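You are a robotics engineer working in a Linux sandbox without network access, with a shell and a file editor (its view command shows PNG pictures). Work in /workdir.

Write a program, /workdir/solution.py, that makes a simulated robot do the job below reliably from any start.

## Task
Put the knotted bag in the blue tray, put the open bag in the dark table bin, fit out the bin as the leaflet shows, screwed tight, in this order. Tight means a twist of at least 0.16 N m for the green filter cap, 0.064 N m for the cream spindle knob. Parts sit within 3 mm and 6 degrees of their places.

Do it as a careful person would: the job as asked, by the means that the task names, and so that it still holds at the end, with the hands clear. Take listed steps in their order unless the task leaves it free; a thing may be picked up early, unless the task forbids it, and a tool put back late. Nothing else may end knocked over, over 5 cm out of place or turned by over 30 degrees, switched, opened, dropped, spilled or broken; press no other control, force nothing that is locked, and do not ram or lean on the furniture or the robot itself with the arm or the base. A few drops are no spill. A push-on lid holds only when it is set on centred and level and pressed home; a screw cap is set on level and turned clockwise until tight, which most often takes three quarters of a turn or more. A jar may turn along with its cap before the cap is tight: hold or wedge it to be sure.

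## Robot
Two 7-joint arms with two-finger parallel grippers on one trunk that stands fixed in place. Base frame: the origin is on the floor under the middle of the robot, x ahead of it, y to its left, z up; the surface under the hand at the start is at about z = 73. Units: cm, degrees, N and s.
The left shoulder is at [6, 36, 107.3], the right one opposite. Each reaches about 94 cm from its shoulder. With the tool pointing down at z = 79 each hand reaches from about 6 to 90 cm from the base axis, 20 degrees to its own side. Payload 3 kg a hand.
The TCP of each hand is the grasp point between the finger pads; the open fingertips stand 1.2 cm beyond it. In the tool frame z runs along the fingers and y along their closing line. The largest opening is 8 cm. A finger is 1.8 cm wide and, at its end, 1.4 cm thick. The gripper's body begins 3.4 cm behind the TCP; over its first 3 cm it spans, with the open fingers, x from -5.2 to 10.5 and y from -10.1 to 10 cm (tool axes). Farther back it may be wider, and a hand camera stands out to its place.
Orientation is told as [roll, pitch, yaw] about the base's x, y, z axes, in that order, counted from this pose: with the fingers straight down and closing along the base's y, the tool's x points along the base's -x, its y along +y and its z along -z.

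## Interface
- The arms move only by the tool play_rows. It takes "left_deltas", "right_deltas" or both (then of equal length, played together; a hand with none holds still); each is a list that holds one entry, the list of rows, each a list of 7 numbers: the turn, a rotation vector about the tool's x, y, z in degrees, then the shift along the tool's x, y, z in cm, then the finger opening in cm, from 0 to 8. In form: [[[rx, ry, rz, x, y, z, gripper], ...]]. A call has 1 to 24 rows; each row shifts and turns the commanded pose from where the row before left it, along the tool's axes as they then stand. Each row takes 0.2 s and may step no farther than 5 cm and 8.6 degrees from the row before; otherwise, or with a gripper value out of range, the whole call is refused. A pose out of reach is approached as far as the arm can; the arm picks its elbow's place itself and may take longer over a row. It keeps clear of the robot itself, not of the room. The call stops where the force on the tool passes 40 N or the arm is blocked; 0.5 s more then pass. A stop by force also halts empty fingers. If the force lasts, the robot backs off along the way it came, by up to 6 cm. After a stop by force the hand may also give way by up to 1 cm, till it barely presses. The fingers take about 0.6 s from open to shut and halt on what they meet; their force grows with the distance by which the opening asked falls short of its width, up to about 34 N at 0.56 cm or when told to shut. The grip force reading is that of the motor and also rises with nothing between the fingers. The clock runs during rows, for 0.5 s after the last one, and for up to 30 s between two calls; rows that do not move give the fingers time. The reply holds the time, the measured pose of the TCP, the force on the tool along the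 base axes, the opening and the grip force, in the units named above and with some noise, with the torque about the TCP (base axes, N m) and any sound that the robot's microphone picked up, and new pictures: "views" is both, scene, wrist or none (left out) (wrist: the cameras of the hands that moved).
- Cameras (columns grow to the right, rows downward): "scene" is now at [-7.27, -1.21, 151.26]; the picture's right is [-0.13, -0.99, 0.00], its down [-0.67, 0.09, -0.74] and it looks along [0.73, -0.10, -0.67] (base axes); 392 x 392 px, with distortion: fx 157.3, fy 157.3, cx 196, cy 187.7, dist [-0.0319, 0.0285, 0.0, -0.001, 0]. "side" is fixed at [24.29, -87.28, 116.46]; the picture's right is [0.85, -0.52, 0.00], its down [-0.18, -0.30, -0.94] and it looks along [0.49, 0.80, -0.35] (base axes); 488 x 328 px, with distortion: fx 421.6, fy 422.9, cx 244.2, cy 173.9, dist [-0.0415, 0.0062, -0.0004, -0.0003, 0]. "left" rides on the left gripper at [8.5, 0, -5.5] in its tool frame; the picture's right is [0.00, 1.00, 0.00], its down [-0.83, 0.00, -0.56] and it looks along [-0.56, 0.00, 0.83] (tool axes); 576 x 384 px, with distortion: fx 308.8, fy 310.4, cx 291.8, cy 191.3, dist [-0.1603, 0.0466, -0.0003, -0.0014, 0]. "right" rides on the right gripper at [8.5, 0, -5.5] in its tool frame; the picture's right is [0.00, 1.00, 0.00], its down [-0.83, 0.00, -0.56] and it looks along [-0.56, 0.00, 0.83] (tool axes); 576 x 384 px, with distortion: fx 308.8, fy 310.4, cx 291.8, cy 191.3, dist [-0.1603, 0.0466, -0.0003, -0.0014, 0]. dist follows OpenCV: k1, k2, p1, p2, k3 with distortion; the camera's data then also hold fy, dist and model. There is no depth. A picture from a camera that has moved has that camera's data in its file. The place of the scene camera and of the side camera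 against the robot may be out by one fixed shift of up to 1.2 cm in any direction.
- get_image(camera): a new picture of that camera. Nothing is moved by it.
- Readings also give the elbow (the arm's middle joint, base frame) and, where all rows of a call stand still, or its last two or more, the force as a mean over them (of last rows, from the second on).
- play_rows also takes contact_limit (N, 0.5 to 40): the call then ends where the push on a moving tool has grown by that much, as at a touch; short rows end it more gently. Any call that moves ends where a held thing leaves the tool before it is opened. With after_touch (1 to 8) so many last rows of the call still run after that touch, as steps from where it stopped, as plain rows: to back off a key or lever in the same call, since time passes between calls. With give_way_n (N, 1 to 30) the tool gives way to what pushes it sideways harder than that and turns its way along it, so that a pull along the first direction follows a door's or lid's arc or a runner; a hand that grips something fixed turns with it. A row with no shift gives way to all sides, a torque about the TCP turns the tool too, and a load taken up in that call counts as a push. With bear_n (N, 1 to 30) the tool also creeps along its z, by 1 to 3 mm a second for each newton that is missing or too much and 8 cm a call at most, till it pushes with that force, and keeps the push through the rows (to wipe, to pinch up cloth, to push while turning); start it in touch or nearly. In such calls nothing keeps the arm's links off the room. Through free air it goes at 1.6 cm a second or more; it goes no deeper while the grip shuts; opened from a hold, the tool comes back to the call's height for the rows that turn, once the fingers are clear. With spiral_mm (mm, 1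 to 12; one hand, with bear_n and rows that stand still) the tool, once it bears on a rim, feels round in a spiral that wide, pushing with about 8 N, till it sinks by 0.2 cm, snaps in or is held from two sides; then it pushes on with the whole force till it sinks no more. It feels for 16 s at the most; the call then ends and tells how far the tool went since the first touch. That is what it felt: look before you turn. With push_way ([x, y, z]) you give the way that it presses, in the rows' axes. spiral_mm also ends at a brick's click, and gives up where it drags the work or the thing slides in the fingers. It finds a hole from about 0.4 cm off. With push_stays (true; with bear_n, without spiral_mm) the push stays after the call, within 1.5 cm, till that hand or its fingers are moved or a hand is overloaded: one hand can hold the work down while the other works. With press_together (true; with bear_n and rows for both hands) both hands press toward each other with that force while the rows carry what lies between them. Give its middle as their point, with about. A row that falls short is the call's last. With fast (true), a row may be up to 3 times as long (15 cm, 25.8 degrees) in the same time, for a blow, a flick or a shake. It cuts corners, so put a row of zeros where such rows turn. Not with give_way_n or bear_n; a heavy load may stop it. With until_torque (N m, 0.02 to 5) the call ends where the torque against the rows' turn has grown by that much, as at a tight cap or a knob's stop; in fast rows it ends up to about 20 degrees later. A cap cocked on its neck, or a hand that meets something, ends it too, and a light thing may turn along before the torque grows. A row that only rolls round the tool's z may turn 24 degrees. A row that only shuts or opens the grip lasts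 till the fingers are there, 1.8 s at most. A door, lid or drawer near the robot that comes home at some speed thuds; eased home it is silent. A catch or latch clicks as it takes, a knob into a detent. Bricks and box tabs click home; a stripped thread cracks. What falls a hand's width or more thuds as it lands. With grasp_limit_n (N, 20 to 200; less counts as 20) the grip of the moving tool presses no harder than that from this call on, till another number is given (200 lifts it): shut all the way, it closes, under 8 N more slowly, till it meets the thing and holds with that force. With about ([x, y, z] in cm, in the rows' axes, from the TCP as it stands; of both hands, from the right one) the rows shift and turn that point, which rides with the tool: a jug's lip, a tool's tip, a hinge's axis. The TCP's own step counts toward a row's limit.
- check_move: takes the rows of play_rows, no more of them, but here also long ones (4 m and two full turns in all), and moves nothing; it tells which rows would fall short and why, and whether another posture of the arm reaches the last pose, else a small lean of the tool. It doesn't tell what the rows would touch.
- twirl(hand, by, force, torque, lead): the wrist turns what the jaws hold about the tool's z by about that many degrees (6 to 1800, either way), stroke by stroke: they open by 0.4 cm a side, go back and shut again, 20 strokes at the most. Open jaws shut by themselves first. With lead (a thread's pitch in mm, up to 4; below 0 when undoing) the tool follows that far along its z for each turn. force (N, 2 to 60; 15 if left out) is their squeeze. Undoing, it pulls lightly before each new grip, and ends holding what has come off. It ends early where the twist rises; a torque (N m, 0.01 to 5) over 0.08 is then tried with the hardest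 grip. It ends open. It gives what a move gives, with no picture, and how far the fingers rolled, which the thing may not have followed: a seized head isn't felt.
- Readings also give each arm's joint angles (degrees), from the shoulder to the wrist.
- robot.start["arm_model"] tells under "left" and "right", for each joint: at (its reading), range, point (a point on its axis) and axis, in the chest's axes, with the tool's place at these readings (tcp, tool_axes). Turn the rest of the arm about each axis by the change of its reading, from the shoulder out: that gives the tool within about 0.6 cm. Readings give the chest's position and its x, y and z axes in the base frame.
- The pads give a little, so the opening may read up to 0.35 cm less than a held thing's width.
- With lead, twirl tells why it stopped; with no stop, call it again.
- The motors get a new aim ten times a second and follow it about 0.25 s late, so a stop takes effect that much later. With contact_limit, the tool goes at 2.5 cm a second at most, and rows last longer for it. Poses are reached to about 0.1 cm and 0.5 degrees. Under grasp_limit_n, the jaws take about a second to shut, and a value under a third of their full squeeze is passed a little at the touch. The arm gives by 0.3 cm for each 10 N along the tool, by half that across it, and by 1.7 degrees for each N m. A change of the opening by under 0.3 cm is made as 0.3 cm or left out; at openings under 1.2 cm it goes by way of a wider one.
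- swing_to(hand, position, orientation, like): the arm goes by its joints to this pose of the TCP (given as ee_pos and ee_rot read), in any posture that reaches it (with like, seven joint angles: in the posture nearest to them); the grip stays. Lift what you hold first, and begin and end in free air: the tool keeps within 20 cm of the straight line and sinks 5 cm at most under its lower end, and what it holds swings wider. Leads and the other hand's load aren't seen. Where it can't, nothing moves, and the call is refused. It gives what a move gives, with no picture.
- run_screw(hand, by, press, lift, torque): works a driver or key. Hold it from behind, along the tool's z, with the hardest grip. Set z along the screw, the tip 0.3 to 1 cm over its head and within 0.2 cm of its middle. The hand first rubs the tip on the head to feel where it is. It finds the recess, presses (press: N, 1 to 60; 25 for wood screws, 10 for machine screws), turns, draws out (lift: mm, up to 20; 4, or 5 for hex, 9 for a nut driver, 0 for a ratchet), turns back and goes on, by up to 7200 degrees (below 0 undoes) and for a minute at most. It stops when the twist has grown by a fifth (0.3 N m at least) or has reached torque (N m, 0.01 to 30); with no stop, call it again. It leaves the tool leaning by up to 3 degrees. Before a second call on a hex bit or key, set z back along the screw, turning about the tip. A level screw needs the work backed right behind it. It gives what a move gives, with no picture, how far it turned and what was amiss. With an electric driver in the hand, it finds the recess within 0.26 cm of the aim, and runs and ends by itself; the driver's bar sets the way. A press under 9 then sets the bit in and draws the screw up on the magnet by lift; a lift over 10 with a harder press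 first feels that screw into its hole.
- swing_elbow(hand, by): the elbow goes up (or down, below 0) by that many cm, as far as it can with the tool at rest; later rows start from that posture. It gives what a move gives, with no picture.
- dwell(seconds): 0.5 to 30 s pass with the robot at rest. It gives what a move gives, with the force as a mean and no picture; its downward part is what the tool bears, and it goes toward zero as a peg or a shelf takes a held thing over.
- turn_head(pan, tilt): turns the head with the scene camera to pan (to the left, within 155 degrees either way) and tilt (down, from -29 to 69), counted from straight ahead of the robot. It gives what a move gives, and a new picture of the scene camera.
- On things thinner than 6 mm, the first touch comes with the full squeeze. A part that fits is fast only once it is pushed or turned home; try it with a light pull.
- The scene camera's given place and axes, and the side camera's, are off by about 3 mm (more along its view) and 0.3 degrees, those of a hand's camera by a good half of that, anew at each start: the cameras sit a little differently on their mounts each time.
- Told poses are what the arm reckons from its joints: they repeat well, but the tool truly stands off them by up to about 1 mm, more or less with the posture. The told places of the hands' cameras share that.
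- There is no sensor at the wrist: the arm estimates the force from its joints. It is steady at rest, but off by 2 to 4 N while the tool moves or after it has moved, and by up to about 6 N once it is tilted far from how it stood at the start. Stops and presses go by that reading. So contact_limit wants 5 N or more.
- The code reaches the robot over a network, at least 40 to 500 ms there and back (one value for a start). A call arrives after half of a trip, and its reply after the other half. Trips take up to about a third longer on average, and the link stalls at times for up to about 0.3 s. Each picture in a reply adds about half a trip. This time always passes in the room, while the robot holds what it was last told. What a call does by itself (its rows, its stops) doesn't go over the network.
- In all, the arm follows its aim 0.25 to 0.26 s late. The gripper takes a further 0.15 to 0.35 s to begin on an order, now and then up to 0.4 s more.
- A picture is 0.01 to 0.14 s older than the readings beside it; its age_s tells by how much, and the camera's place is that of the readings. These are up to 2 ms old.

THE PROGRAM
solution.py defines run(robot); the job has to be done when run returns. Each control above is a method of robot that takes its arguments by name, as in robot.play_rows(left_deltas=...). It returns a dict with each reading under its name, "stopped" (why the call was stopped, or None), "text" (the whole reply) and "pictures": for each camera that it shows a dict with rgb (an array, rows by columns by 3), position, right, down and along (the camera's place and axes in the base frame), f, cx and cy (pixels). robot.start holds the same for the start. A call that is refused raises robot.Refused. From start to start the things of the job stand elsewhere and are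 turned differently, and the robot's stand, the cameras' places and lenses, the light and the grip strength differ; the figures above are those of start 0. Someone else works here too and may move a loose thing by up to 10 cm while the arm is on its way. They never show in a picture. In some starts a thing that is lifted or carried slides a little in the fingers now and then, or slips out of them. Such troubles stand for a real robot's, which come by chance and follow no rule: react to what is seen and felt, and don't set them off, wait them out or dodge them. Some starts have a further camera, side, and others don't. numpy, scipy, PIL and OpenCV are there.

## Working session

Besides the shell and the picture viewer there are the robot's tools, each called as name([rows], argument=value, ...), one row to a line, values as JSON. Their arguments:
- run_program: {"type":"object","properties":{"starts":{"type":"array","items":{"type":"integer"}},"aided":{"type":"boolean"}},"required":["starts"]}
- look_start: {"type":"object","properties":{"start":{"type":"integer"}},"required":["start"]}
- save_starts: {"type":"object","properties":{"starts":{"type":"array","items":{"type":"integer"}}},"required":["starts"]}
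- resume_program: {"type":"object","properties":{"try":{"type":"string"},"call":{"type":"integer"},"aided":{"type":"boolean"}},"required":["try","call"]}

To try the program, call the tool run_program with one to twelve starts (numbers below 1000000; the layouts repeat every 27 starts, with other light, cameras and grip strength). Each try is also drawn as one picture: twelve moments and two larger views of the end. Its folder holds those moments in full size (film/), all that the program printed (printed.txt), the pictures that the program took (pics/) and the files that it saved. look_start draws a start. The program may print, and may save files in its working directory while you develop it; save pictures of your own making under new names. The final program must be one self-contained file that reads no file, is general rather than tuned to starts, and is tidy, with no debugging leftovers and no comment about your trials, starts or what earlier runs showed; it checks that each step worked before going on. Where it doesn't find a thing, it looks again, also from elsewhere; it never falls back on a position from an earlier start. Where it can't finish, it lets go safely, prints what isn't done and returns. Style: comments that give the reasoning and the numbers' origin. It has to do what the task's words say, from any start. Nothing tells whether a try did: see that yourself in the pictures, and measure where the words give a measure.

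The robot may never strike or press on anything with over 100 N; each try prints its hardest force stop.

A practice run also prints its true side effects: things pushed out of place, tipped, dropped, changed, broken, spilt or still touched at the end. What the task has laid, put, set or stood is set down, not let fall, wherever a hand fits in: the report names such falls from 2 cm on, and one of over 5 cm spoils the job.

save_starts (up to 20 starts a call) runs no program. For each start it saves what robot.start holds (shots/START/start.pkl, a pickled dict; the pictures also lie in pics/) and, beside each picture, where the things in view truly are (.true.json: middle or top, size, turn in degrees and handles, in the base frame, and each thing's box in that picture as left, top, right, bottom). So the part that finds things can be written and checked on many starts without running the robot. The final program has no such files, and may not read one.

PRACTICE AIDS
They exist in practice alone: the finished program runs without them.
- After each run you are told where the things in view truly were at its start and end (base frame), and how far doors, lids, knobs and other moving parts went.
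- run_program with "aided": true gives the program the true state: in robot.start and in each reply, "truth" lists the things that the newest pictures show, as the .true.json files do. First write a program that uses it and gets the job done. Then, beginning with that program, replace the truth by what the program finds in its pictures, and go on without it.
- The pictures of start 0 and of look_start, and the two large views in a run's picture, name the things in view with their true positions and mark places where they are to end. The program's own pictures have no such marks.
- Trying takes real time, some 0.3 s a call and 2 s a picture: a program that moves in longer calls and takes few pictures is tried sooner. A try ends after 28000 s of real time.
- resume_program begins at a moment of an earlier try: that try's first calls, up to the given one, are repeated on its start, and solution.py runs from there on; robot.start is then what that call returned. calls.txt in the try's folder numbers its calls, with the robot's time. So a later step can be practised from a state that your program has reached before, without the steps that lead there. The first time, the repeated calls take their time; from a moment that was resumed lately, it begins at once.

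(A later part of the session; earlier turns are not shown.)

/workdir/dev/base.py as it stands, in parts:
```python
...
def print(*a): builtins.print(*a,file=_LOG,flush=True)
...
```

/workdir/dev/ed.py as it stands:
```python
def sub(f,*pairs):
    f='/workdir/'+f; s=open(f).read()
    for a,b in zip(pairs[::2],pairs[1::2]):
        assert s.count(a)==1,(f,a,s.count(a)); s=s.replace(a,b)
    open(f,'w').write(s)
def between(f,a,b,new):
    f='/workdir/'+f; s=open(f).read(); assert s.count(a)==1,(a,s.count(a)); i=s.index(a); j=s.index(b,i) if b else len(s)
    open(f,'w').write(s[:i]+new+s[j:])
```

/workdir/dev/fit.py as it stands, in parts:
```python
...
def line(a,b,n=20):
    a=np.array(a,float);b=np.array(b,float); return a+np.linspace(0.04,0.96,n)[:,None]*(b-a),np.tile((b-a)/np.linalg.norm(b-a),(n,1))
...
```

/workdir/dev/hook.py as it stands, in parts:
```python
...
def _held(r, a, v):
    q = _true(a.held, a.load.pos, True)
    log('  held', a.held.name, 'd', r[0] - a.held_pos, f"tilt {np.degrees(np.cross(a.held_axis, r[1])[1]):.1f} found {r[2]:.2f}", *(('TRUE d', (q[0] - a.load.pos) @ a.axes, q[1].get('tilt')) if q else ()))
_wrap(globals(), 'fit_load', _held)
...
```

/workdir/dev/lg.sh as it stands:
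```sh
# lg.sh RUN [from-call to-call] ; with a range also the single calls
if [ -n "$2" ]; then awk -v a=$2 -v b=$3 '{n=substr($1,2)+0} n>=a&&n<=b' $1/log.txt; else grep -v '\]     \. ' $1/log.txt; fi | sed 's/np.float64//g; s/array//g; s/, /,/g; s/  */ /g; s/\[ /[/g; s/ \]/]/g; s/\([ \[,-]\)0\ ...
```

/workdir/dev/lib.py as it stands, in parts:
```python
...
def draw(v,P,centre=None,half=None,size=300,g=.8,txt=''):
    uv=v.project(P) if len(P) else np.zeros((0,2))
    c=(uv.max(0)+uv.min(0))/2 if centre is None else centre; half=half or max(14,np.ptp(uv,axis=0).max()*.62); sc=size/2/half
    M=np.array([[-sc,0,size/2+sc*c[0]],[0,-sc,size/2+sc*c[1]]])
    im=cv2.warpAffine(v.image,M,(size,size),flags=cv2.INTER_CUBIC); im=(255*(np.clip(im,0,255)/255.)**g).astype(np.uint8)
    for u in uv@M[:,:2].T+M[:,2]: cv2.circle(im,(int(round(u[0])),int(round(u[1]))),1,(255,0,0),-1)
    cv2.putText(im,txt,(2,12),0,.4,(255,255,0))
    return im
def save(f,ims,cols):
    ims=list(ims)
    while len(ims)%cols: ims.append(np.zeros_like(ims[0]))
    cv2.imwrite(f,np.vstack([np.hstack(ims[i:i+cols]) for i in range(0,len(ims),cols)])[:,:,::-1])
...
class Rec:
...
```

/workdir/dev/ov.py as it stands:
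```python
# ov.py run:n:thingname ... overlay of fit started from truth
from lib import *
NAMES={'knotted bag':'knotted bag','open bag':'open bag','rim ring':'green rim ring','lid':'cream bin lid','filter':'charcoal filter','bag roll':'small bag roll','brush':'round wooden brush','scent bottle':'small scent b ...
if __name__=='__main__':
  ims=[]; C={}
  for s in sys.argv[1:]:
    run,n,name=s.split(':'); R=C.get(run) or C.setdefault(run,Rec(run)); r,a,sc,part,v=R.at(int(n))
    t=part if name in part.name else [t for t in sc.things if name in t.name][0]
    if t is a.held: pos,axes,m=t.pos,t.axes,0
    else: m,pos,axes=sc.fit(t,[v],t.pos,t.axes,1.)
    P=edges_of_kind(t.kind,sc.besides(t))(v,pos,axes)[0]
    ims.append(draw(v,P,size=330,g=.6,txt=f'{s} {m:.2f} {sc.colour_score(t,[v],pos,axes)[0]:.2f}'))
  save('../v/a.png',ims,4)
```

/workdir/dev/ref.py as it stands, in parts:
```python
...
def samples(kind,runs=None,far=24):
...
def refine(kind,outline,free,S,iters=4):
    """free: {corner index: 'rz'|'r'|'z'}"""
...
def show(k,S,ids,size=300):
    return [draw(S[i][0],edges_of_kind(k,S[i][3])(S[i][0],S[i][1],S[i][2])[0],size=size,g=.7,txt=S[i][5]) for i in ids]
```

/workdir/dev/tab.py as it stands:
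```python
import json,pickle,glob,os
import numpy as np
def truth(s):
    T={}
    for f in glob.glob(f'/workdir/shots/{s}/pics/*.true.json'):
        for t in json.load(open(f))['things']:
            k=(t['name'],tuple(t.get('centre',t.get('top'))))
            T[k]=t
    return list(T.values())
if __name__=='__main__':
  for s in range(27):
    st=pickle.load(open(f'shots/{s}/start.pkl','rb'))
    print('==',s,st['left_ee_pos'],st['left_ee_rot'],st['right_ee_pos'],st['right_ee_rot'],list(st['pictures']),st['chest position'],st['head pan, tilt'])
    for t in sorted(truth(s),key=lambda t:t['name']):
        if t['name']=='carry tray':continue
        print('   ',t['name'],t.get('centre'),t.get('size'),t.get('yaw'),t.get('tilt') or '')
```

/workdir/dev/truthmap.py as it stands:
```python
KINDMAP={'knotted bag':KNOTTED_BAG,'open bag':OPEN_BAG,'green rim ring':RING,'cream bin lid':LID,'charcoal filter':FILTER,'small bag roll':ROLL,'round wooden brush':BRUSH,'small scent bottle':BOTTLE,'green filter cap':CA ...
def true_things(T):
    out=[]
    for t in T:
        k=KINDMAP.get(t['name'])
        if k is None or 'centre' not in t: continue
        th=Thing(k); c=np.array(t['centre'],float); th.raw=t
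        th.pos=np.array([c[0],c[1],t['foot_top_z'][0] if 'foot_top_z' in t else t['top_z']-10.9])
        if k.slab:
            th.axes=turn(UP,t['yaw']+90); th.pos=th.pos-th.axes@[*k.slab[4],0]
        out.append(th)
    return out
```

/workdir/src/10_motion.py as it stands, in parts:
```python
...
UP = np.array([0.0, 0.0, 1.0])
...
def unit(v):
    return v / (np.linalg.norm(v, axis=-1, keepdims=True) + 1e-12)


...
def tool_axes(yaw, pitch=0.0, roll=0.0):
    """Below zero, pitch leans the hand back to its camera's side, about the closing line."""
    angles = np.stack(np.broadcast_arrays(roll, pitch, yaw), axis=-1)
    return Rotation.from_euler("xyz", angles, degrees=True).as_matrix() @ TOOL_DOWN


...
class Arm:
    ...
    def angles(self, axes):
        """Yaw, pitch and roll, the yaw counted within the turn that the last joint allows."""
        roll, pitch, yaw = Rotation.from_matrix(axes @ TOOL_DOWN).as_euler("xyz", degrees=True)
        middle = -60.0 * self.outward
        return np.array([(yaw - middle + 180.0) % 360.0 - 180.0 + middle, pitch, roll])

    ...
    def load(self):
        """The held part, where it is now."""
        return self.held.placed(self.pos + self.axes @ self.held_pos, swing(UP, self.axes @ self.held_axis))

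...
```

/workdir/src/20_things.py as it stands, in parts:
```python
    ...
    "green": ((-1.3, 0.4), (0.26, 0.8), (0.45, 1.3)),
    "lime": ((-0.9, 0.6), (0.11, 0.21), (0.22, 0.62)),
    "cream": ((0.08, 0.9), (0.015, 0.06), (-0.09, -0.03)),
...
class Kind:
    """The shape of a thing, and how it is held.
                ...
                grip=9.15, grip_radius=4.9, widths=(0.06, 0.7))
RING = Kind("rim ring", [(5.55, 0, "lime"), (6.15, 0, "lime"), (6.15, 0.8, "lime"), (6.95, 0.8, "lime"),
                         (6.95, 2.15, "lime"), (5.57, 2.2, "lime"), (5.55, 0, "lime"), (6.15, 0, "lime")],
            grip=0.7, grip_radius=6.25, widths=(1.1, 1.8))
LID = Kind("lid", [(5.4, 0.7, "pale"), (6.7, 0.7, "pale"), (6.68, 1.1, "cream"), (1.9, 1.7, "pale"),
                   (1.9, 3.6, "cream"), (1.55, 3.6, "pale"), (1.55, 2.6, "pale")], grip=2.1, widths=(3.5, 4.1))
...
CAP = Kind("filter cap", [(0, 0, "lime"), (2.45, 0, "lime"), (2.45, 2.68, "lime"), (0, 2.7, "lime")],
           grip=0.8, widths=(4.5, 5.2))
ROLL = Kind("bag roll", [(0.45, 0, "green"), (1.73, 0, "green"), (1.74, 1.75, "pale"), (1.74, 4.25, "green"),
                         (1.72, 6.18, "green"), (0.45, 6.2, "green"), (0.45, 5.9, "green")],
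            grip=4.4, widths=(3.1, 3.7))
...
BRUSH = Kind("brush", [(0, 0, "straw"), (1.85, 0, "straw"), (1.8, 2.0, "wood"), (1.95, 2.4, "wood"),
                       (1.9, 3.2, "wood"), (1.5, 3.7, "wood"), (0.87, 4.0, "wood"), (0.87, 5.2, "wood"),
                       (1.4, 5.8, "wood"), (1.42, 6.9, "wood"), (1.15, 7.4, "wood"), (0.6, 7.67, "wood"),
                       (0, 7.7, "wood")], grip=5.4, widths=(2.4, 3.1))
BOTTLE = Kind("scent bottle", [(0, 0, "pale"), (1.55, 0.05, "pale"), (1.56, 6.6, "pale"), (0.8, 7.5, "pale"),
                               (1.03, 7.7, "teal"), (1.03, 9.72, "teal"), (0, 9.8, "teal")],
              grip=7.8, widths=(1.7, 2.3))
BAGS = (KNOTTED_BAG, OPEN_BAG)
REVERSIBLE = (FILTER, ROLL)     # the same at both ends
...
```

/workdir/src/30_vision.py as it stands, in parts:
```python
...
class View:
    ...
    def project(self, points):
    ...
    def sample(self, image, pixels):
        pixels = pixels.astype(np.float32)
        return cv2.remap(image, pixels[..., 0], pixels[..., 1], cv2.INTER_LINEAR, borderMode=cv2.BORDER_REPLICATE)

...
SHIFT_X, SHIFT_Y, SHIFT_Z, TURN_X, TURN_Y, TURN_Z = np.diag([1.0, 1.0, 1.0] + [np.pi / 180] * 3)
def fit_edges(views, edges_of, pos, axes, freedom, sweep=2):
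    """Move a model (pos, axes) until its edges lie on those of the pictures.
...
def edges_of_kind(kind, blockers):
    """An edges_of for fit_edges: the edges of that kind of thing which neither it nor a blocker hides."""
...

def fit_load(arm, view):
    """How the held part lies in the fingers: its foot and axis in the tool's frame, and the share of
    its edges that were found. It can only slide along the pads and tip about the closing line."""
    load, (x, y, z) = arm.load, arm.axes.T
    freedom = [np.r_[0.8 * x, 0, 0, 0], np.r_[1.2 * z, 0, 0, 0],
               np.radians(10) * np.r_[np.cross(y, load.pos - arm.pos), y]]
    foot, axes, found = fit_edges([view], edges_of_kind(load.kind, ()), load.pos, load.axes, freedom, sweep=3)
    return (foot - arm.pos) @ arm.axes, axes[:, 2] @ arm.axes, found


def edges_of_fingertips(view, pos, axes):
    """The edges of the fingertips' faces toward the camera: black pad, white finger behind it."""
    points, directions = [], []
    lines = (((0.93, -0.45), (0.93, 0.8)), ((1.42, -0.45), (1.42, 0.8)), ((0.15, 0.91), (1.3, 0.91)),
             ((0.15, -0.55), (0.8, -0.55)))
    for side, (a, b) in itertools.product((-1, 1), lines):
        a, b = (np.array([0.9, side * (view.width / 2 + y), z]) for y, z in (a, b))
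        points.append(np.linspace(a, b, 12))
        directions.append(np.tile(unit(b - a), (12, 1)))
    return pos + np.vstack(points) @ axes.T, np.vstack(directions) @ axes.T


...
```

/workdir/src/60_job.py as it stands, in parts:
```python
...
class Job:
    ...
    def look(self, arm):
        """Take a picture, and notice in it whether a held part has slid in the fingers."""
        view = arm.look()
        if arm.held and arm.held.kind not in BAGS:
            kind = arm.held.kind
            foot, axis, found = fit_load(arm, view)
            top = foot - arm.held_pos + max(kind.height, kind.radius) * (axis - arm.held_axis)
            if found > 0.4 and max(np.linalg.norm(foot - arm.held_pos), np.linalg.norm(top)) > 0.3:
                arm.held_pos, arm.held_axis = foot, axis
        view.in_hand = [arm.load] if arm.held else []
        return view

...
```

View /workdir/v/a.png

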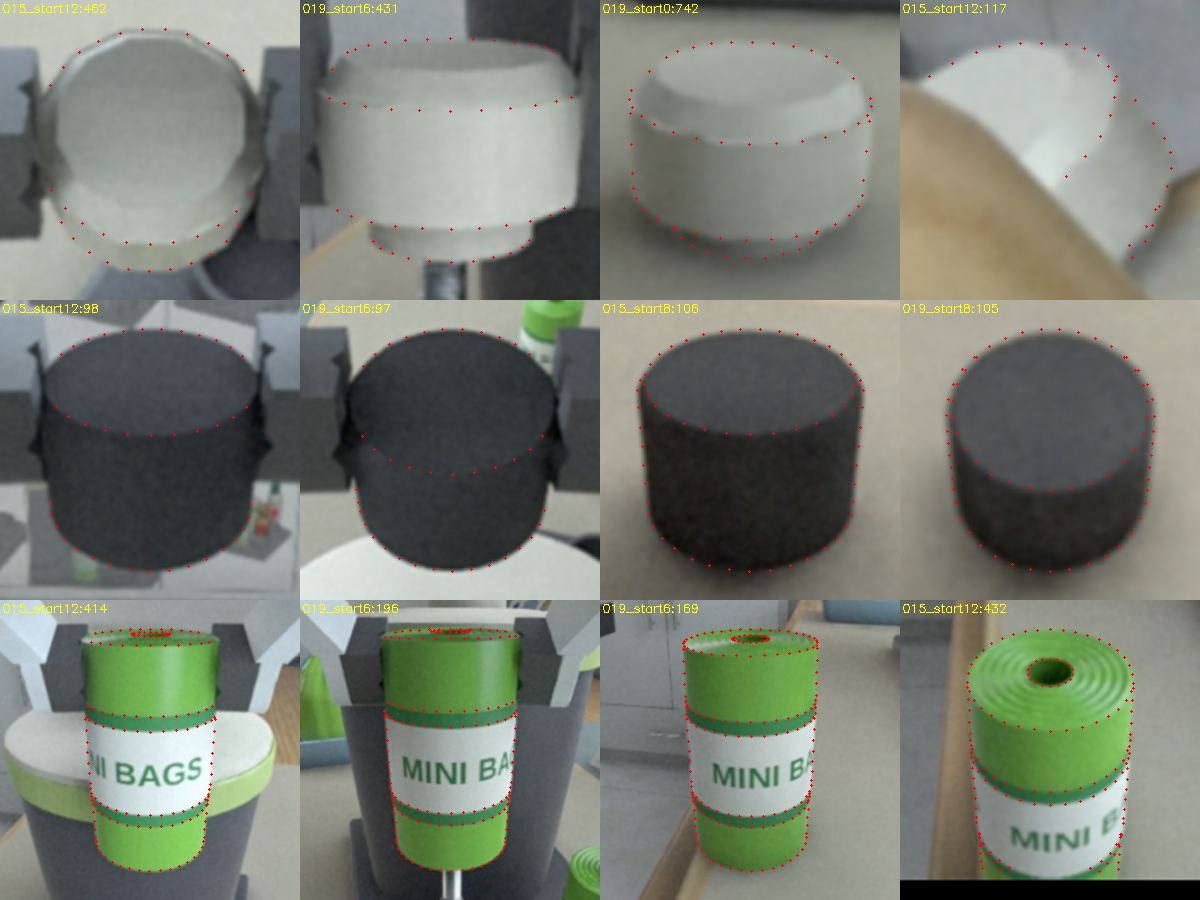

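```bash
cd /workdir/dev && cat > r2.py <<'E'
from ref import *
ims=[]
for kind,o,free in [
 (RING,[(5.55,0,'lime'),(6.15,0,'lime'),(6.15,.8,'lime'),(6.95,.8,'lime'),(6.95,2.0,'lime'),(6.75,2.2,'lime'),(5.57,2.2,'lime'),(5.55,0,'lime'),(6.15,0,'lime')],{1:'r',3:'rz',4:'rz',5:'r',6:'r',7:'r'}),
 (LID,[(5.4,.7,'pale'),(6.7,.7,'pale'),(6.68,1.1,'cream'),(1.9,1.7,'pale'),(1.9,3.6,'cream'),(1.55,3.6,'pale'),(1.55,2.6,'pale')],{1:'rz',2:'rz',3:'rz',4:'r',5:'r'}),
 (BOTTLE,[(0,0,'pale'),(1.4,0,'pale'),(1.55,.15,'pale'),(1.56,6.6,'pale'),(.8,7.5,'pale'),(1.03,7.7,'teal'),(1.03,9.6,'teal'),(.85,9.8,'teal'),(0,9.8,'teal')],{1:'r',2:'rz',3:'rz',5:'rz',6:'rz',7:'r'}),
 (CAP,[(0,0,'lime'),(2.45,0,'lime'),(2.45,2.6,'lime'),(2.35,2.7,'lime'),(0,2.7,'lime')],{1:'rz',2:'rz',3:'r'}),
 (BRUSH,BRUSH.pieces[0][1],{1:'r',3:'rz',4:'rz',5:'rz',8:'rz',9:'rz',10:'rz',11:'rz'})]:
    S=samples(kind,('014','015','019'),far=26); k=refine(kind,o,free,S,6)
    h=[i for i,s in enumerate(S) if s[4]]; b=sorted([i for i,s in enumerate(S) if not s[4]],key=lambda i:np.linalg.norm((S[i][1]-S[i][0].tool_pos)[:2])+.1*S[i][0].eye[2])
    ims+=show(k,S,[h[0],h[-1],b[0],b[5]] if kind in(RING,LID) else [h[0],b[0]] if kind is not CAP else [],size=300)
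save('../v/a.png',ims,4)
S=samples(ROLL,('019',)); T=[]
for v,p,*_ in S:
    q=p+unit((v.eye-p)*[1,1,0])*1.76
    T+=[v.sample(v.tones,v.project((q+UP*z)[None,None]))[0,0] for z in(1.78,4.42)]
print(np.percentile(T,[15,50,85],axis=0))
E
python r2.py
```

```text
rim ring 25 found 0.51 [(5.55, 0.0), (6.15, 0.0), (6.15, 0.8), (6.92, 0.75), (6.87, 2.09), (6.74, 2.2), (5.58, 2.2), (5.55, 0.0), (6.15, 0.0)]
rim ring 25 found 0.63 [(5.55, 0.0), (6.15, 0.0), (6.15, 0.8), (6.9, 0.76), (6.81, 2.16), (6.65, 2.2), (5.63, 2.2), (5.56, 0.0), (6.15, 0.0)]
lid 28 found 0.52 [(5.4, 0.7), (6.69, 0.71), (6.68, 1.09), (1.92, 1.69), (1.92, 3.6), (1.57, 3.6), (1.55, 2.6)]
lid 28 found 0.68 [(5.4, 0.7), (6.69, 0.72), (6.69, 1.08), (1.94, 1.66), (1.94, 3.6), (1.58, 3.6), (1.55, 2.6)]
scent bottle 45 found 0.61 [(0.0, 0.0), (1.41, 0.0), (1.57, 0.16), (1.58, 6.57), (0.8, 7.5), (1.05, 7.7), (1.07, 9.59), (0.91, 9.8), (0.0, 9.8)]
scent bottle 45 found 0.74 [(0.0, 0.0), (1.44, 0.0), (1.59, 0.28), (1.6, 6.54), (0.8, 7.5), (1.08, 7.72), (1.1, 9.59), (0.95, 9.8), (0.0, 9.8)]
filter cap 26 found 0.75 [(0.0, 0.0), (2.46, 0.05), (2.45, 2.62), (2.39, 2.7), (0.0, 2.7)]
filter cap 26 found 0.78 [(0.0, 0.0), (2.47, 0.07), (2.46, 2.59), (2.41, 2.7), (0.0, 2.7)]
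brush 29 found 0.52 [(0.0, 0.0), (1.85, 0.0), (1.8, 2.0), (1.95, 2.44), (1.92, 3.19), (1.51, 3.67), (0.87, 4.0), (0.87, 5.2), (1.41, 5.82), (1.44, 6.96), (1.19, 7.39), (0.62, 7.71), (0.0, 7.7)]
brush 29 found 0.65 [(0.0, 0.0), (1.86, 0.0), (1.8, 2.0), (1.94, 2.55), (1.93, 3.19), (1.54, 3.56), (0.87, 4.0), (0.87, 5.2), (1.43, 5.86), (1.43, 7.06), (1.25, 7.35), (0.64, 7.72), (0.0, 7.7)]
[[-0.98  0.61  0.39]
 [-0.64  0.88  0.51]
 [-0.47  0.93  0.55]]
```

View /workdir/v/a.png

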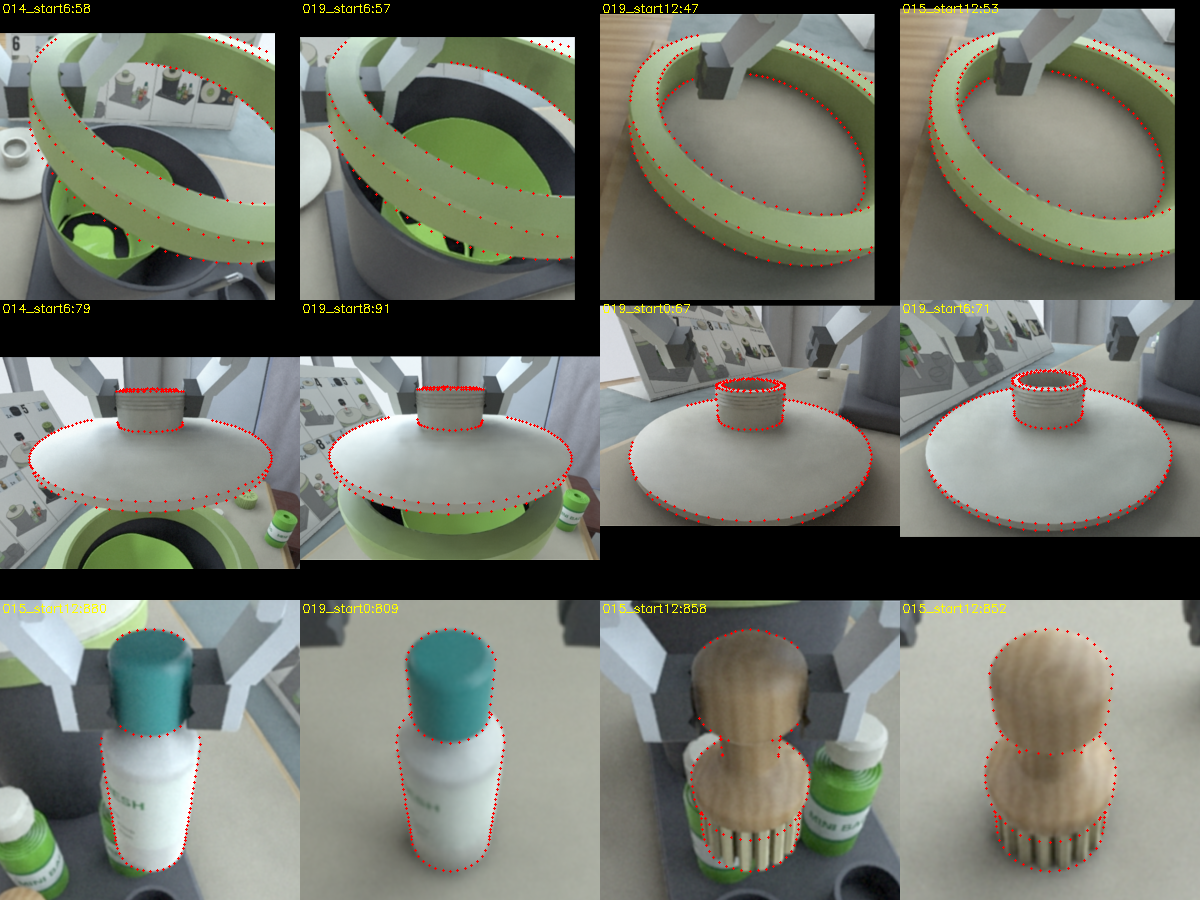

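```bash
cd /workdir/dev && cat > r3.py <<'E'
from ref import *
S=samples(RING,('010','012','014','015','019'),far=30)
k=refine(RING,[(5.58,0,'lime'),(6.15,0,'lime'),(6.15,.8,'lime'),(6.9,.8,'lime'),(6.85,2.1,'lime'),(5.6,2.2,'lime'),(5.58,0,'lime'),(6.15,0,'lime')],{3:'rz',4:'rz',5:'rz',6:'r'},S,10)
S=samples(RING,('010','012','014','015','019'),far=30)
k=refine(RING,[(5.58,0,'lime'),(6.15,0,'lime'),(6.15,.8,'lime'),(6.95,.8,'lime'),(6.95,1.9,'lime'),(6.75,2.2,'green'),(5.6,2.2,'lime'),(5.58,0,'lime'),(6.15,0,'lime')],{3:'rz',4:'rz',5:'r',6:'r',7:'r'},S,10)
h=[i for i,s in enumerate(S) if s[4]]; b=sorted([i for i,s in enumerate(S) if not s[4]],key=lambda i:np.linalg.norm((S[i][1]-S[i][0].tool_pos)[:2])+.1*S[i][0].eye[2])
ims=[]
for i in (h[-2],b[0]):
    v,p=S[i][:2]; P=edges_of_kind(k,[])(v,p,np.eye(3))[0]; uv=v.project(P); ims.append(draw(v,P,uv[uv[:,0].argmax()]-[50,20],70,500,.9))
save('../v/a.png',ims,2)
E
python r3.py
```

```text
rim ring 33 found 0.53 [(5.58, 0.0), (6.15, 0.0), (6.15, 0.8), (6.89, 0.84), (6.84, 2.14), (5.61, 2.23), (5.58, 0.0), (6.15, 0.0)]
rim ring 33 found 0.64 [(5.58, 0.0), (6.15, 0.0), (6.15, 0.8), (6.9, 0.87), (6.8, 2.19), (5.63, 2.24), (5.58, 0.0), (6.15, 0.0)]
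rim ring 33 found 0.49 [(5.58, 0.0), (6.15, 0.0), (6.15, 0.8), (6.91, 0.75), (6.86, 2.05), (6.77, 2.2), (5.61, 2.2), (5.57, 0.0), (6.15, 0.0)]
rim ring 33 found 0.67 [(5.58, 0.0), (6.15, 0.0), (6.15, 0.8), (6.9, 0.82), (6.8, 2.18), (6.79, 2.2), (5.64, 2.2), (5.57, 0.0), (6.15, 0.0)]
```

View /workdir/v/a.png

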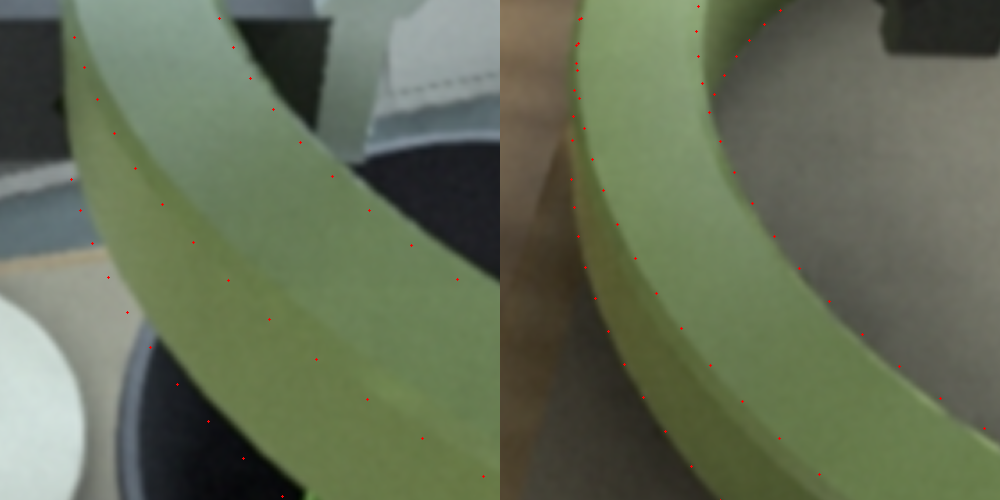

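```bash
cd /workdir && cat > /tmp/e.py <<'E'
exec(open('dev/ed.py').read())
between('src/20_things.py','RING = Kind("rim ring"','BAGS = (','''RING = Kind("rim ring", [(5.58, 0, "lime"), (6.15, 0, "lime"), (6.15, 0.8, "lime"), (6.91, 0.8, "lime"),
                         (6.91, 1.9, "lime"), (6.76, 2.2, "lime"), (5.63, 2.2, "lime"), (5.58, 0, "lime"),
                         (6.15, 0, "lime")], grip=0.7, grip_radius=6.23, widths=(1.1, 1.8))
LID = Kind("lid", [(5.4, 0.7, "pale"), (6.7, 0.7, "pale"), (6.69, 1.08, "cream"), (1.93, 1.67, "pale"),
                   (1.93, 3.6, "cream"), (1.58, 3.6, "pale"), (1.58, 2.6, "pale")], grip=2.1, widths=(3.5, 4.1))
FILTER = Kind("filter", [(0, 0, "dark"), (1.4, 0, "dark"), (1.5, 0.13, "dark"), (1.5, 2.02, "dark"),
                         (1.4, 2.2, "dark"), (0, 2.2, "dark")], grip=1.1, widths=(2.6, 3.2))
CAP = Kind("filter cap", [(0, 0, "lime"), (2.46, 0.05, "lime"), (2.45, 2.66, "lime"), (0, 2.7, "lime")],
           grip=0.8, widths=(4.5, 5.2))
ROLL = Kind("bag roll", [(0.47, 0, "green"), (1.75, 0.05, "green"), (1.76, 1.58, "fir"), (1.77, 1.96, "pale"),
                         (1.77, 4.23, "fir"), (1.76, 4.6, "green"), (1.75, 6.15, "green"), (0.47, 6.2, "green"),
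                         (0.47, 5.9, "green")], grip=4.4, widths=(3.1, 3.7))
KNOB = Kind("spindle knob", [(0, 0, "pale"), (0.89, 0, "pale"), (0.9, 0.5, "pale"), (1.37, 0.51, "pale"),
                             (1.38, 1.62, "cream"), (1.08, 1.9, "cream"), (0, 1.9, "cream")],
            grip=0.45, widths=(2.4, 3.0))
BRUSH = Kind("brush", [(0, 0, "straw"), (1.85, 0, "straw"), (1.8, 2.0, "wood"), (1.95, 2.5, "wood"),
                       (1.93, 3.2, "wood"), (1.54, 3.6, "wood"), (0.87, 4.0, "wood"), (0.87, 5.2, "wood"),
                       (1.42, 5.85, "wood"), (1.43, 7.05, "wood"), (1.24, 7.36, "wood"), (0.63, 7.7, "wood"),
                       (0, 7.72, "wood")], grip=5.4, widths=(2.4, 3.1))
BOTTLE = Kind("scent bottle", [(0, 0, "pale"), (1.43, 0, "pale"), (1.59, 0.25, "pale"), (1.59, 6.55, "pale"),
                               (0.8, 7.5, "pale"), (1.07, 7.71, "teal"), (1.08, 9.6, "teal"), (0.94, 9.8, "teal"),
                               (0, 9.8, "teal")], grip=7.8, widths=(1.7, 2.3))
''')
sub('src/20_things.py','''    "lime": (''','''    "fir": ((-1.5, -0.1), (0.5, 1.1), (0.3, 0.7)),
    "lime": (''')
between('src/30_vision.py','def fit_load(','def edges_of_fingertips','''def fit_load(arm, view):
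    """How the held part lies in the fingers now: its foot and its axis in the tool's frame.

    One picture tells the distance from the camera poorly. So a slide is taken to be straight down
    unless the edges clearly speak for a shift along the pads or a tip about the closing line.
    """
    load, (x, y, _) = arm.load, arm.axes.T
    edges_of = edges_of_kind(load.kind, ())
    along = np.r_[x, 0, 0, 0]
    sag, tip = (np.radians(1) * np.r_[np.cross(line, load.pos - arm.pos), line] for line in (x, y))
    start = load.pos - 0.5 * UP, load.axes
    foot, axes, found = fit_edges([view], edges_of, *start, [SHIFT_Z, 0.3 * tip, 0.3 * sag], sweep=1)
    free = fit_edges([view], edges_of, *start, [SHIFT_Z, 0.8 * along, 12 * tip, 0.3 * sag], sweep=3)
    if free[2] > max(found + 0.25, 0.6):
        return (free[0] - arm.pos) @ arm.axes, free[1][:, 2] @ arm.axes
    slide = (foot + axes @ load.axes.T @ (arm.pos - load.pos) - arm.pos)[2]
    return arm.held_pos + (found > 0.3 and abs(slide) > 0.15) * slide * arm.axes[2], arm.held_axis


''')
between('src/60_job.py','''            kind = arm.held.kind
            foot, axis''','        view.in_hand =','''            arm.held_pos, arm.held_axis = fit_load(arm, view)
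''')
sub('dev/hook.py',''' found {r[2]:.2f}"''','''"''')
E
python /tmp/e.py; cd dev; cat > t16.py <<'E'
# in-hand estimator against truth
from lib import *
from ov import NAMES
import lib
L=[]; f0=fit_edges
def fe(*a,**k): r=f0(*a,**k); L.append(r); return r
lib.fit_edges=fe
for run in sys.argv[1:]:
  first={}
  for r,a,sc,part,v in Rec(run):
    if not a.held: first={}
    if a.held and a.held.kind not in BAGS:
        a.held_pos,a.held_axis=first.setdefault(0,(a.held_pos,a.held_axis)); v.in_hand=[]; k=a.held.kind
        T=[(np.r_[t['centre'][:2],t['centre'][2]],t['tilt']) for t in r['truth'] if t['name']==NAMES[k.name] and 'centre' in t]
        p,tilt=min(T,key=lambda q:np.linalg.norm(q[0]-a.load.middle)); L.clear(); m0=a.load.middle
        a.held_pos,a.held_axis=fit_load(a,v); B=tool_axes(a.angles(a.axes)[0])
        m2=L[1][0]+L[1][1][:,2]*k.height/2
        print(run[-2:],r['n'],k.name[-4:],'true',((p-m0)@B)[::2],tilt,'est',((a.load.middle-m0)@B)[::2],f'{L[0][2]:.2f} free',((m2-m0)@B)[::2],f'{np.degrees(np.arccos(L[1][1][2,2])):.0f} {L[1][2]:.2f}')
E
python t16.py 019_start0 019_start6 019_start8 019_start12 | sed 's/  */ /g; s/\[ /[/g; s/ \]/]/g; s/\([ \[,-]\)0\./\1./g'
```

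```text
Traceback (most recent call last):
  File "/workdir/dev/t16.py", line 10, in <module>
    for r,a,sc,part,v in Rec(run):
                         ~~~^^^^^
  File "/workdir/dev/lib.py", line 45, in <genexpr>
    def __iter__(s): return (s.get(r) for r in s.rec)
                             ~~~~~^^^
  File "/workdir/dev/lib.py", line 50, in get
    for t,(n,p,ax,on) in zip(sc.things,r['scene']): assert t.name==n; t.pos,t.axes,t.rests_on=p,ax,None if on is None else sc.things[on]
                                                           ^^^^^^^^^
AssertionError
```

```bash
cd /workdir/dev; python - <<'E'
exec(open('ed.py').read())
sub('dev/lib.py',"        for t,(n,p,ax,on) in zip(sc.things,r['scene']): assert t.name==n;","""        pool=list(sc.things); sc.things=[pool.pop([t.name for t in pool].index(x[0])) for x in r['scene']]
        for t,(n,p,ax,on) in zip(sc.things,r['scene']):""")
E
python t16.py 019_start0 019_start6 019_start8 019_start12 | sed 's/  */ /g; s/\[ /[/g; s/ \]/]/g; s/\([ \[,-]\)0\./\1./g' | paste - -
```

```text
t0 51 ring true [.2 -.18] 2 est [. -.15] .40 free [.16 -.13] 2 .52	t0 53 ring true [.32 -.13] 2 est [. .] .41 free [.01 -.02] 2 .51
t0 71 lid true [-.07 .17] 0 est [. .16] .76 free [-.02 .16] 1 .75	t0 73 lid true [-.02 .21] 0 est [. .16] .72 free [-.03 .16] 1 .72
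t0 93 lter true [.13 .01] 0 est [. .] .98 free [-.01 -.04] 0 .98	t0 95 lter true [.06 .03] 0 est [. .] 1.00 free [.02 -.04] 0 1.00
t0 112 cap true [-.04 .01] 0 est [.01 -.1] .60 free [.01 -.1] 1 .86	t0 114 cap true [-.1 .01] 0 est [. .] .63 free [.03 -.11] 1 .76
t0 166 roll true [-.03 .14] 0 est [. .] .76 free [-.02 .01] 0 .73	t0 168 roll true [-.06 .08] 3 est [. .] .78 free [-. -.01] 3 .77
t0 240 roll true [-.03 .13] 0 est [. .] .92 free [-.03 .] 0 .92	t0 242 roll true [-.1 .1] 0 est [. .] .86 free [-.04 -.] 1 .88
t0 260 knob true [-.04 -.05] 0 est [. .] .89 free [.12 -.06] 0 .94	t0 262 knob true [-.02 .04] 0 est [. .] .85 free [.11 -.06] 0 .94
t0 351 knob true [.01 -.03] 0 est [.1 -.09] .61 free [.1 -.09] 1 .91	t0 399 knob true [-.02 .14] 2 est [-.03 .07] .53 free [-.03 .07] 4 .88
t0 401 knob true [. .12] 2 est [. .] .62 free [-.01 .05] 3 .81	t0 448 knob true [.06 -.01] 0 est [. .] .71 free [.11 -.03] 1 .84
t0 450 knob true [.04 .03] 1 est [. .] .76 free [.11 -.03] 1 .96	t0 547 knob true [-.04 -.03] 0 est [. .] .64 free [.06 -.06] 0 .87
t0 617 knob true [.02 .06] 2 est [. .] .62 free [.03 .04] 0 .68	t0 619 knob true [-.02 .13] 5 est [. .] .73 free [-.06 .08] 3 .77
t0 714 knob true [-.02 .05] 5 est [. .] .70 free [.07 .04] 5 .70	t0 746 knob true [.01 .02] 2 est [. .] .69 free [.04 -.] 1 .76
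t0 748 knob true [.08 .01] 2 est [. .] .78 free [.04 -.01] 0 .78	t0 792 rush true [-. .09] 1 est [. .] .58 free [.1 -.02] 1 .76
t0 794 rush true [.04 .07] 1 est [. .] .55 free [.15 -.03] 1 .71	t0 815 ttle true [-.05 .58] 0 est [-.21 .57] .49 free [-.21 .57] 0 .83
t0 817 ttle true [-.05 .78] 1 est [-.22 .88] .45 free [-.22 .88] 2 .83	t6 55 ring true [.03 -.16] 1 est [-.13 -.09] .42 free [-.13 -.09] 1 .67
t6 57 ring true [-.08 -.24] 1 est [. .] .50 free [-.13 -.11] 0 .67	t6 76 lid true [-.02 .] 0 est [. .] .65 free [-.01 -.02] 0 .66
t6 78 lid true [-.03 .03] 0 est [. .] .65 free [-.02 -.02] 0 .67	t6 97 lter true [-.19 .09] 0 est [-.15 .1] .48 free [-.15 .1] 0 .90
t6 99 lter true [-.14 .07] 2 est [-.14 .09] .57 free [-.14 .09] 2 .92	t6 124 cap true [.04 -.13] 0 est [.11 -.15] .47 free [.11 -.15] 1 .84
t6 126 cap true [.04 -.09] 0 est [.1 -.14] .53 free [.1 -.14] 1 .92	t6 173 roll true [.01 .02] 0 est [. .] .87 free [.03 -.03] 1 .90
t6 175 roll true [-.05 .02] 0 est [. .] .91 free [.03 -.03] 1 .90	t6 194 roll true [-.02 -.05] 0 est [. .] .87 free [-.01 -.02] 1 .88
t6 196 roll true [-.07 -.03] 1 est [. .] .88 free [-. -.03] 2 .84	t6 291 knob true [.11 -.01] 0 est [.13 -.02] .68 free [.13 -.02] 1 .94
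t6 293 knob true [.12 -.02] 0 est [. .] .70 free [.13 -.01] 0 .94	t6 336 knob true [.17 -.08] 0 est [. .] .67 free [.18 -.04] 1 .82
t6 338 knob true [.11 -.05] 2 est [. .] .69 free [.12 -.03] 2 .94	t6 431 knob true [.08 -.07] 1 est [.13 -.05] .58 free [.13 -.05] 0 .89
t8 51 ring true [-.25 1.89] 19 est [. .] .16 free [-.32 1.64] 9 .25	t8 53 ring true [-.22 .02] 3 est [. -.42] .39 free [-.18 -.34] 2 .44
t8 89 lid true [.06 .06] 0 est [. .] .51 free [-.02 -.03] 1 .61	t8 91 lid true [-.02 .08] 0 est [. .] .52 free [-.03 -.03] 1 .57
12 51 ring true [.09 -.29] 2 est [. .] .46 free [.05 -.06] 1 .57	12 53 ring true [.12 -.2] 1 est [. .] .52 free [.04 -.05] 0 .60
12 68 lid true [.01 -.07] 0 est [. .] .41 free [-.03 -.02] 0 .46	12 70 lid true [-.04 -.01] 1 est [. .] .40 free [-.07 -.01] 0 .42
12 90 lter true [-.07 .03] 0 est [. .] 1.00 free [-.07 .03] 0 .97	12 92 lter true [-.1 .01] 0 est [. .] 1.00 free [-.07 .02] 0 .97
12 108 cap true [.01 -.08] 0 est [. .] .65 free [.02 -.11] 1 .89	12 110 cap true [-.03 -.04] 0 est [. .] .64 free [.02 -.11] 1 .78
12 159 roll true [-.12 -.01] 0 est [. .] .81 free [-.07 -.04] 0 .90	12 161 roll true [-.12 -.04] 5 est [. .] .83 free [-.07 -.04] 6 .89
12 200 roll true [-.07 .03] 0 est [. .] .93 free [-.06 -.03] 0 .91	12 202 roll true [-.12 .02] 0 est [. .] .92 free [-.03 -.04] 1 .95
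12 223 knob true [.06 .06] 0 est [. .] .94 free [.08 -.03] 0 .92	12 225 knob true [.08 .05] 1 est [. .] .94 free [.08 -.03] 1 .90
12 329 knob true [.04 .01] 0 est [. .] .71 free [.07 -.03] 1 .91	
```

```bash
cd /workdir; grep -m1 -B6 -A2 'stops so far' runs/019_start0/log.txt | sed 's/  */ /g' | cut -c1-330; sh dev/lg.sh runs/019_start0 578 586 | cut -c1-170 | tail -12;  sh dev/lg.sh runs/019_start0 43 59 | cut -c1-170
```

```text
[441 800s] . r 5 [ 85.09 -24.24 75.7 ] [ -0.1 -25. 74.8] F [ 1.2 -0.7 2. ] T [-0.05, 0.04, -0.07] w 4.22 contact=8.0
[442 802s] . r 1 [ 85.1 -24.24 75.7 ] [ -0.1 -25. 74.8] F [ 1.4 -0.5 4.5] T [-0.02, 0.06, -0.07] w 2.69 grasp_l=200
[442 802s] sight_seat
[443 806s] . r 20 [ 69.62 -15.5 90.68] [ -1. -25.4 110.5] F [ 0.7 2.6 12.2] T [0.14, -0.2, 0.02] w 2.69
[444 807s] . r 1 [ 69.62 -15.49 90.68] [ -0.9 -25. 110.5] F [-3.1 1.4 22.1] T [0.37, -0.4, -0.01] w 2.69
[445 808s] . r 1 [ 69.56 -15.66 90.62] [ -0.8 -25. 110.7] F [-4.8 -2.5 32.4] T [0.53, -0.7, 0.15] w 2.69
[446 809s] . r 1 [ 69.65 -16.45 89.77] [ 0.2 -24.9 109.1] F [ 1. -0.9 2.3] T [0.0, -0.06, 0.06] w 2.69 stops so far: 1, the hardest at 40 N stopped in row 1 (right hand): the force on the tool passed its limit at 40 N (the readings are from after the stop); the commanded pose is now the measured one
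[447 810s] . r 1 [ 69.53 -15.56 90.18] [ 0.1 -25. 110. ] F [ 1.6 -1.6 3.5] T [0.03, 0.02, 0.09] w 2.69 stops so far: 1, the hardest at 40 N
[448 811s] . r 1 [ 69.53 -15.54 90.19] [ 0.1 -25. 110. ] F [ 1.5 -1.1 3.5] T [0.0, 0.01, 0.08] w 2.69 views=wrist stops so far: 1, the hardest at 40 N
[584 1028s] STEP spindle knob
[584 1028s] grip spindle knob ('left',4.54,5.0,([-51., ., .]),None,None) .3s
[585 1036s] . l 18 [63.65 6.28 86.95] [-.2 . -51.3] F [.1 -.1 1.5] T [.12,-.07,-.01] w 7.99 stops so far: 1,the hardest at 40 N
[586 1037s] . l 1 [63.65 6.31 86.93] [-.2 . -51.3] F [.8 -.1 1.2] T [.12,-.08,.01] w 7.99 views=wrist stops so far: 1,the hardest at 40 N
[586 1037s] fit spindle knob 1 merit -.96 edges .03 [62.36 7.68 75.36] d [-.24 -.06 -.] axis [.65 -.76 -.01] yaw 130.2 ERR [-14.14 24.58 -7.14] yaw 1.0 tilt 0
[586 1037s] fit spindle knob 1 merit -.44 edges .20 [50.55 -3.67 73.9] d [.55 -.17 .] axis [. . 1.] yaw .0 ERR [-25.95 13.23 -8.6] yaw 1.0 tilt 0
[586 1037s] fit spindle knob 1 merit -.14 edges .30 [49.53 -6.29 73.9] d [.03 .71 .] axis [. . 1.] yaw .0 ERR [-26.97 10.61 -8.6] yaw 1.0 tilt 0
[586 1037s] fit spindle knob 1 merit -.55 edges .17 [49.73 4.29 73.9] d [.23 -.21 .] axis [. . 1.] yaw .0 ERR [-26.77 21.19 -8.6] yaw 1.0 tilt 0
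[586 1037s] search spindle knob False (0.1,) .3s
[586 1037s] TROUBLE the spindle knob is no longer where it was
[586 1037s] recover spindle knob
[586 1037s] leave 
[43 96s] . l 1 [71.34 -4.01 93.76] [. .1 34.9] F [.7 -.8 -.1] T [.07,.09,-.15] w 7.96 views=wrist
[43 96s] fit bin 1 merit .29 edges .73 [73.11 -6.45 73.84] d [-.02 .02 .] axis [. . 1.] yaw .0 ERR [.01 .05 -.06] yaw -90.0 tilt 0
[43 96s] fit open bag 1 merit .42 edges .33 [73.76 -7.31 75.4] d [.65 -.85 -.04] axis [. . 1.] yaw .0 ERR [.06 .09 -.2] yaw None tilt 
[43 96s] STEP rim ring
[43 96s] grip rim ring ('left',.02,4.4,([10., ., .]),0,10.0) 1.4s
[44 101s] . l 15 [80.95 34.73 87.05] [.3 -.1 9.8] F [.2 .5 1.5] T [-.11,.12,.04] w 7.96
[45 102s] . l 1 [80.95 34.7 87.06] [.3 -.1 9.8] F [.4 .3 1.8] T [-.09,.15,.02] w 7.96 views=wrist
[45 102s] fit rim ring 1 merit .51 edges .67 [82.04 28.58 73.59] d [.13 -.03 -.31] axis [-.03 .01 1.] yaw .0 ERR [.14 -.02 -.31] yaw -84.0 tilt 0
[46 107s] . l 19 [80.92 34.81 77.57] [-1.2 -1.4 10.3] F [1.6 2.1 1.4] T [-.3,.03,-.01] w 4.39 contact=8.0
[47 108s] . l 1 [80.93 34.81 77.58] [-1.2 -1.5 10.3] F [1.5 2.2 1.2] T [-.32,.02,.01] w 4.39 views=wrist
[47 108s] fit rim ring 1 merit .23 edges .47 [82.3 28.65 73.57] d [.26 .06 -.03] axis [-.03 .01 1.] yaw .0 ERR [.4 .05 -.33] yaw -84.0 tilt 0
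[47 108s] fit rim ring 2 merit .36 edges .52 [82.04 28.61 73.66] d [-.26 -.04 .09] axis [-.03 -. 1.] yaw -.0 ERR [.14 .01 -.24] yaw -84.0 tilt 0
[48 109s] . l 5 [80.84 34.75 75.25] [-.2 -1.7 9.7] F [-.8 .8 1.] T [-.06,-.11,.04] w 4.39 contact=8.0
[49 111s] . l 1 [80.85 34.75 75.28] [-.3 -1.7 9.8] F [-.6 .6 1.5] T [-.12,-.1,.06] w 1.33 grasp_l=200
[49 111s] sight_seat
[50 117s] . l 23 [71.96 -.23 94.99] [-.1 -.1 9.9] F [1. .9 .7] T [-.06,.04,.16] w 1.33
[51 118s] . l 1 [71.95 -.33 95.06] [-.1 -.1 9.9] F [.8 .7 1.1] T [-.02,.1,.0] w 1.33 views=wrist
[51 118s] held rim ring d [.06 . -.03] tilt 1.1 found .45 TRUE d [.2 .01 .12] 2
[51 118s] fit bin 1 merit .24 edges .69 [73.16 -6.48 73.85] d [.05 -.03 .01] axis [. . 1.] yaw -.0 ERR [.06 .02 -.05] yaw -90.0 tilt 0
[52 121s] . l 8 [72.06 -.27 91.36] [.1 .3 9.9] F [.9 .2 1.8] T [-.08,.1,.24] w 1.33 contact=8.0
[53 122s] . l 1 [72.06 -.27 91.33] [.1 .3 9.9] F [1. .1 1.8] T [-.06,.11,.24] w 1.33 views=wrist
[53 122s] held rim ring d [.07 . -.01] tilt 1.4 found .43 TRUE d [.31 -.03 .17] 2
[53 122s] fit bin 2 merit .25 edges .68 [73.16 -6.48 73.85] d [. .01 .01] axis [. . 1.] yaw -.0 ERR [.06 .02 -.05] yaw -90.0 tilt 0
[54 123s] . l 1 [71.9 -.38 90.44] [. -.2 9.9] F [1.1 . 1.4] T [.07,.24,.12] w 1.33
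[55 124s] . l 1 [72.1 -.27 90.49] [-.1 -.2 9.9] F [.6 . .9] T [-.07,.04,.06] w 1.33
[56 124s] . l 1 [71.99 -.34 90.48] [.1 .3 10.4] F [1.3 -.1 1.2] T [.05,.09,-.04] w 1.33
[57 125s] . l 1 [71.97 -.34 90.43] [. -.2 9.9] F [1.4 -.2 1.2] T [.06,.18,.07] w 1.33
[58 128s] . l 8 [72.08 -.38 89.15] [-.6 -.5 10.2] F [3.7 1.1 2.2] T [-.08,.14,-.01] w 1.33 contact=6.0 TOUCH
[59 130s] . l 6 [72.03 -.45 88.52] [-.1 -.2 9.7] F [-.7 .3 12.4] T [.07,.16,.11] w 1.22 contact=22.0
[59 130s] inserted rim ring off [-. -.12 -.78] feels 2
[59 130s] leave 
```

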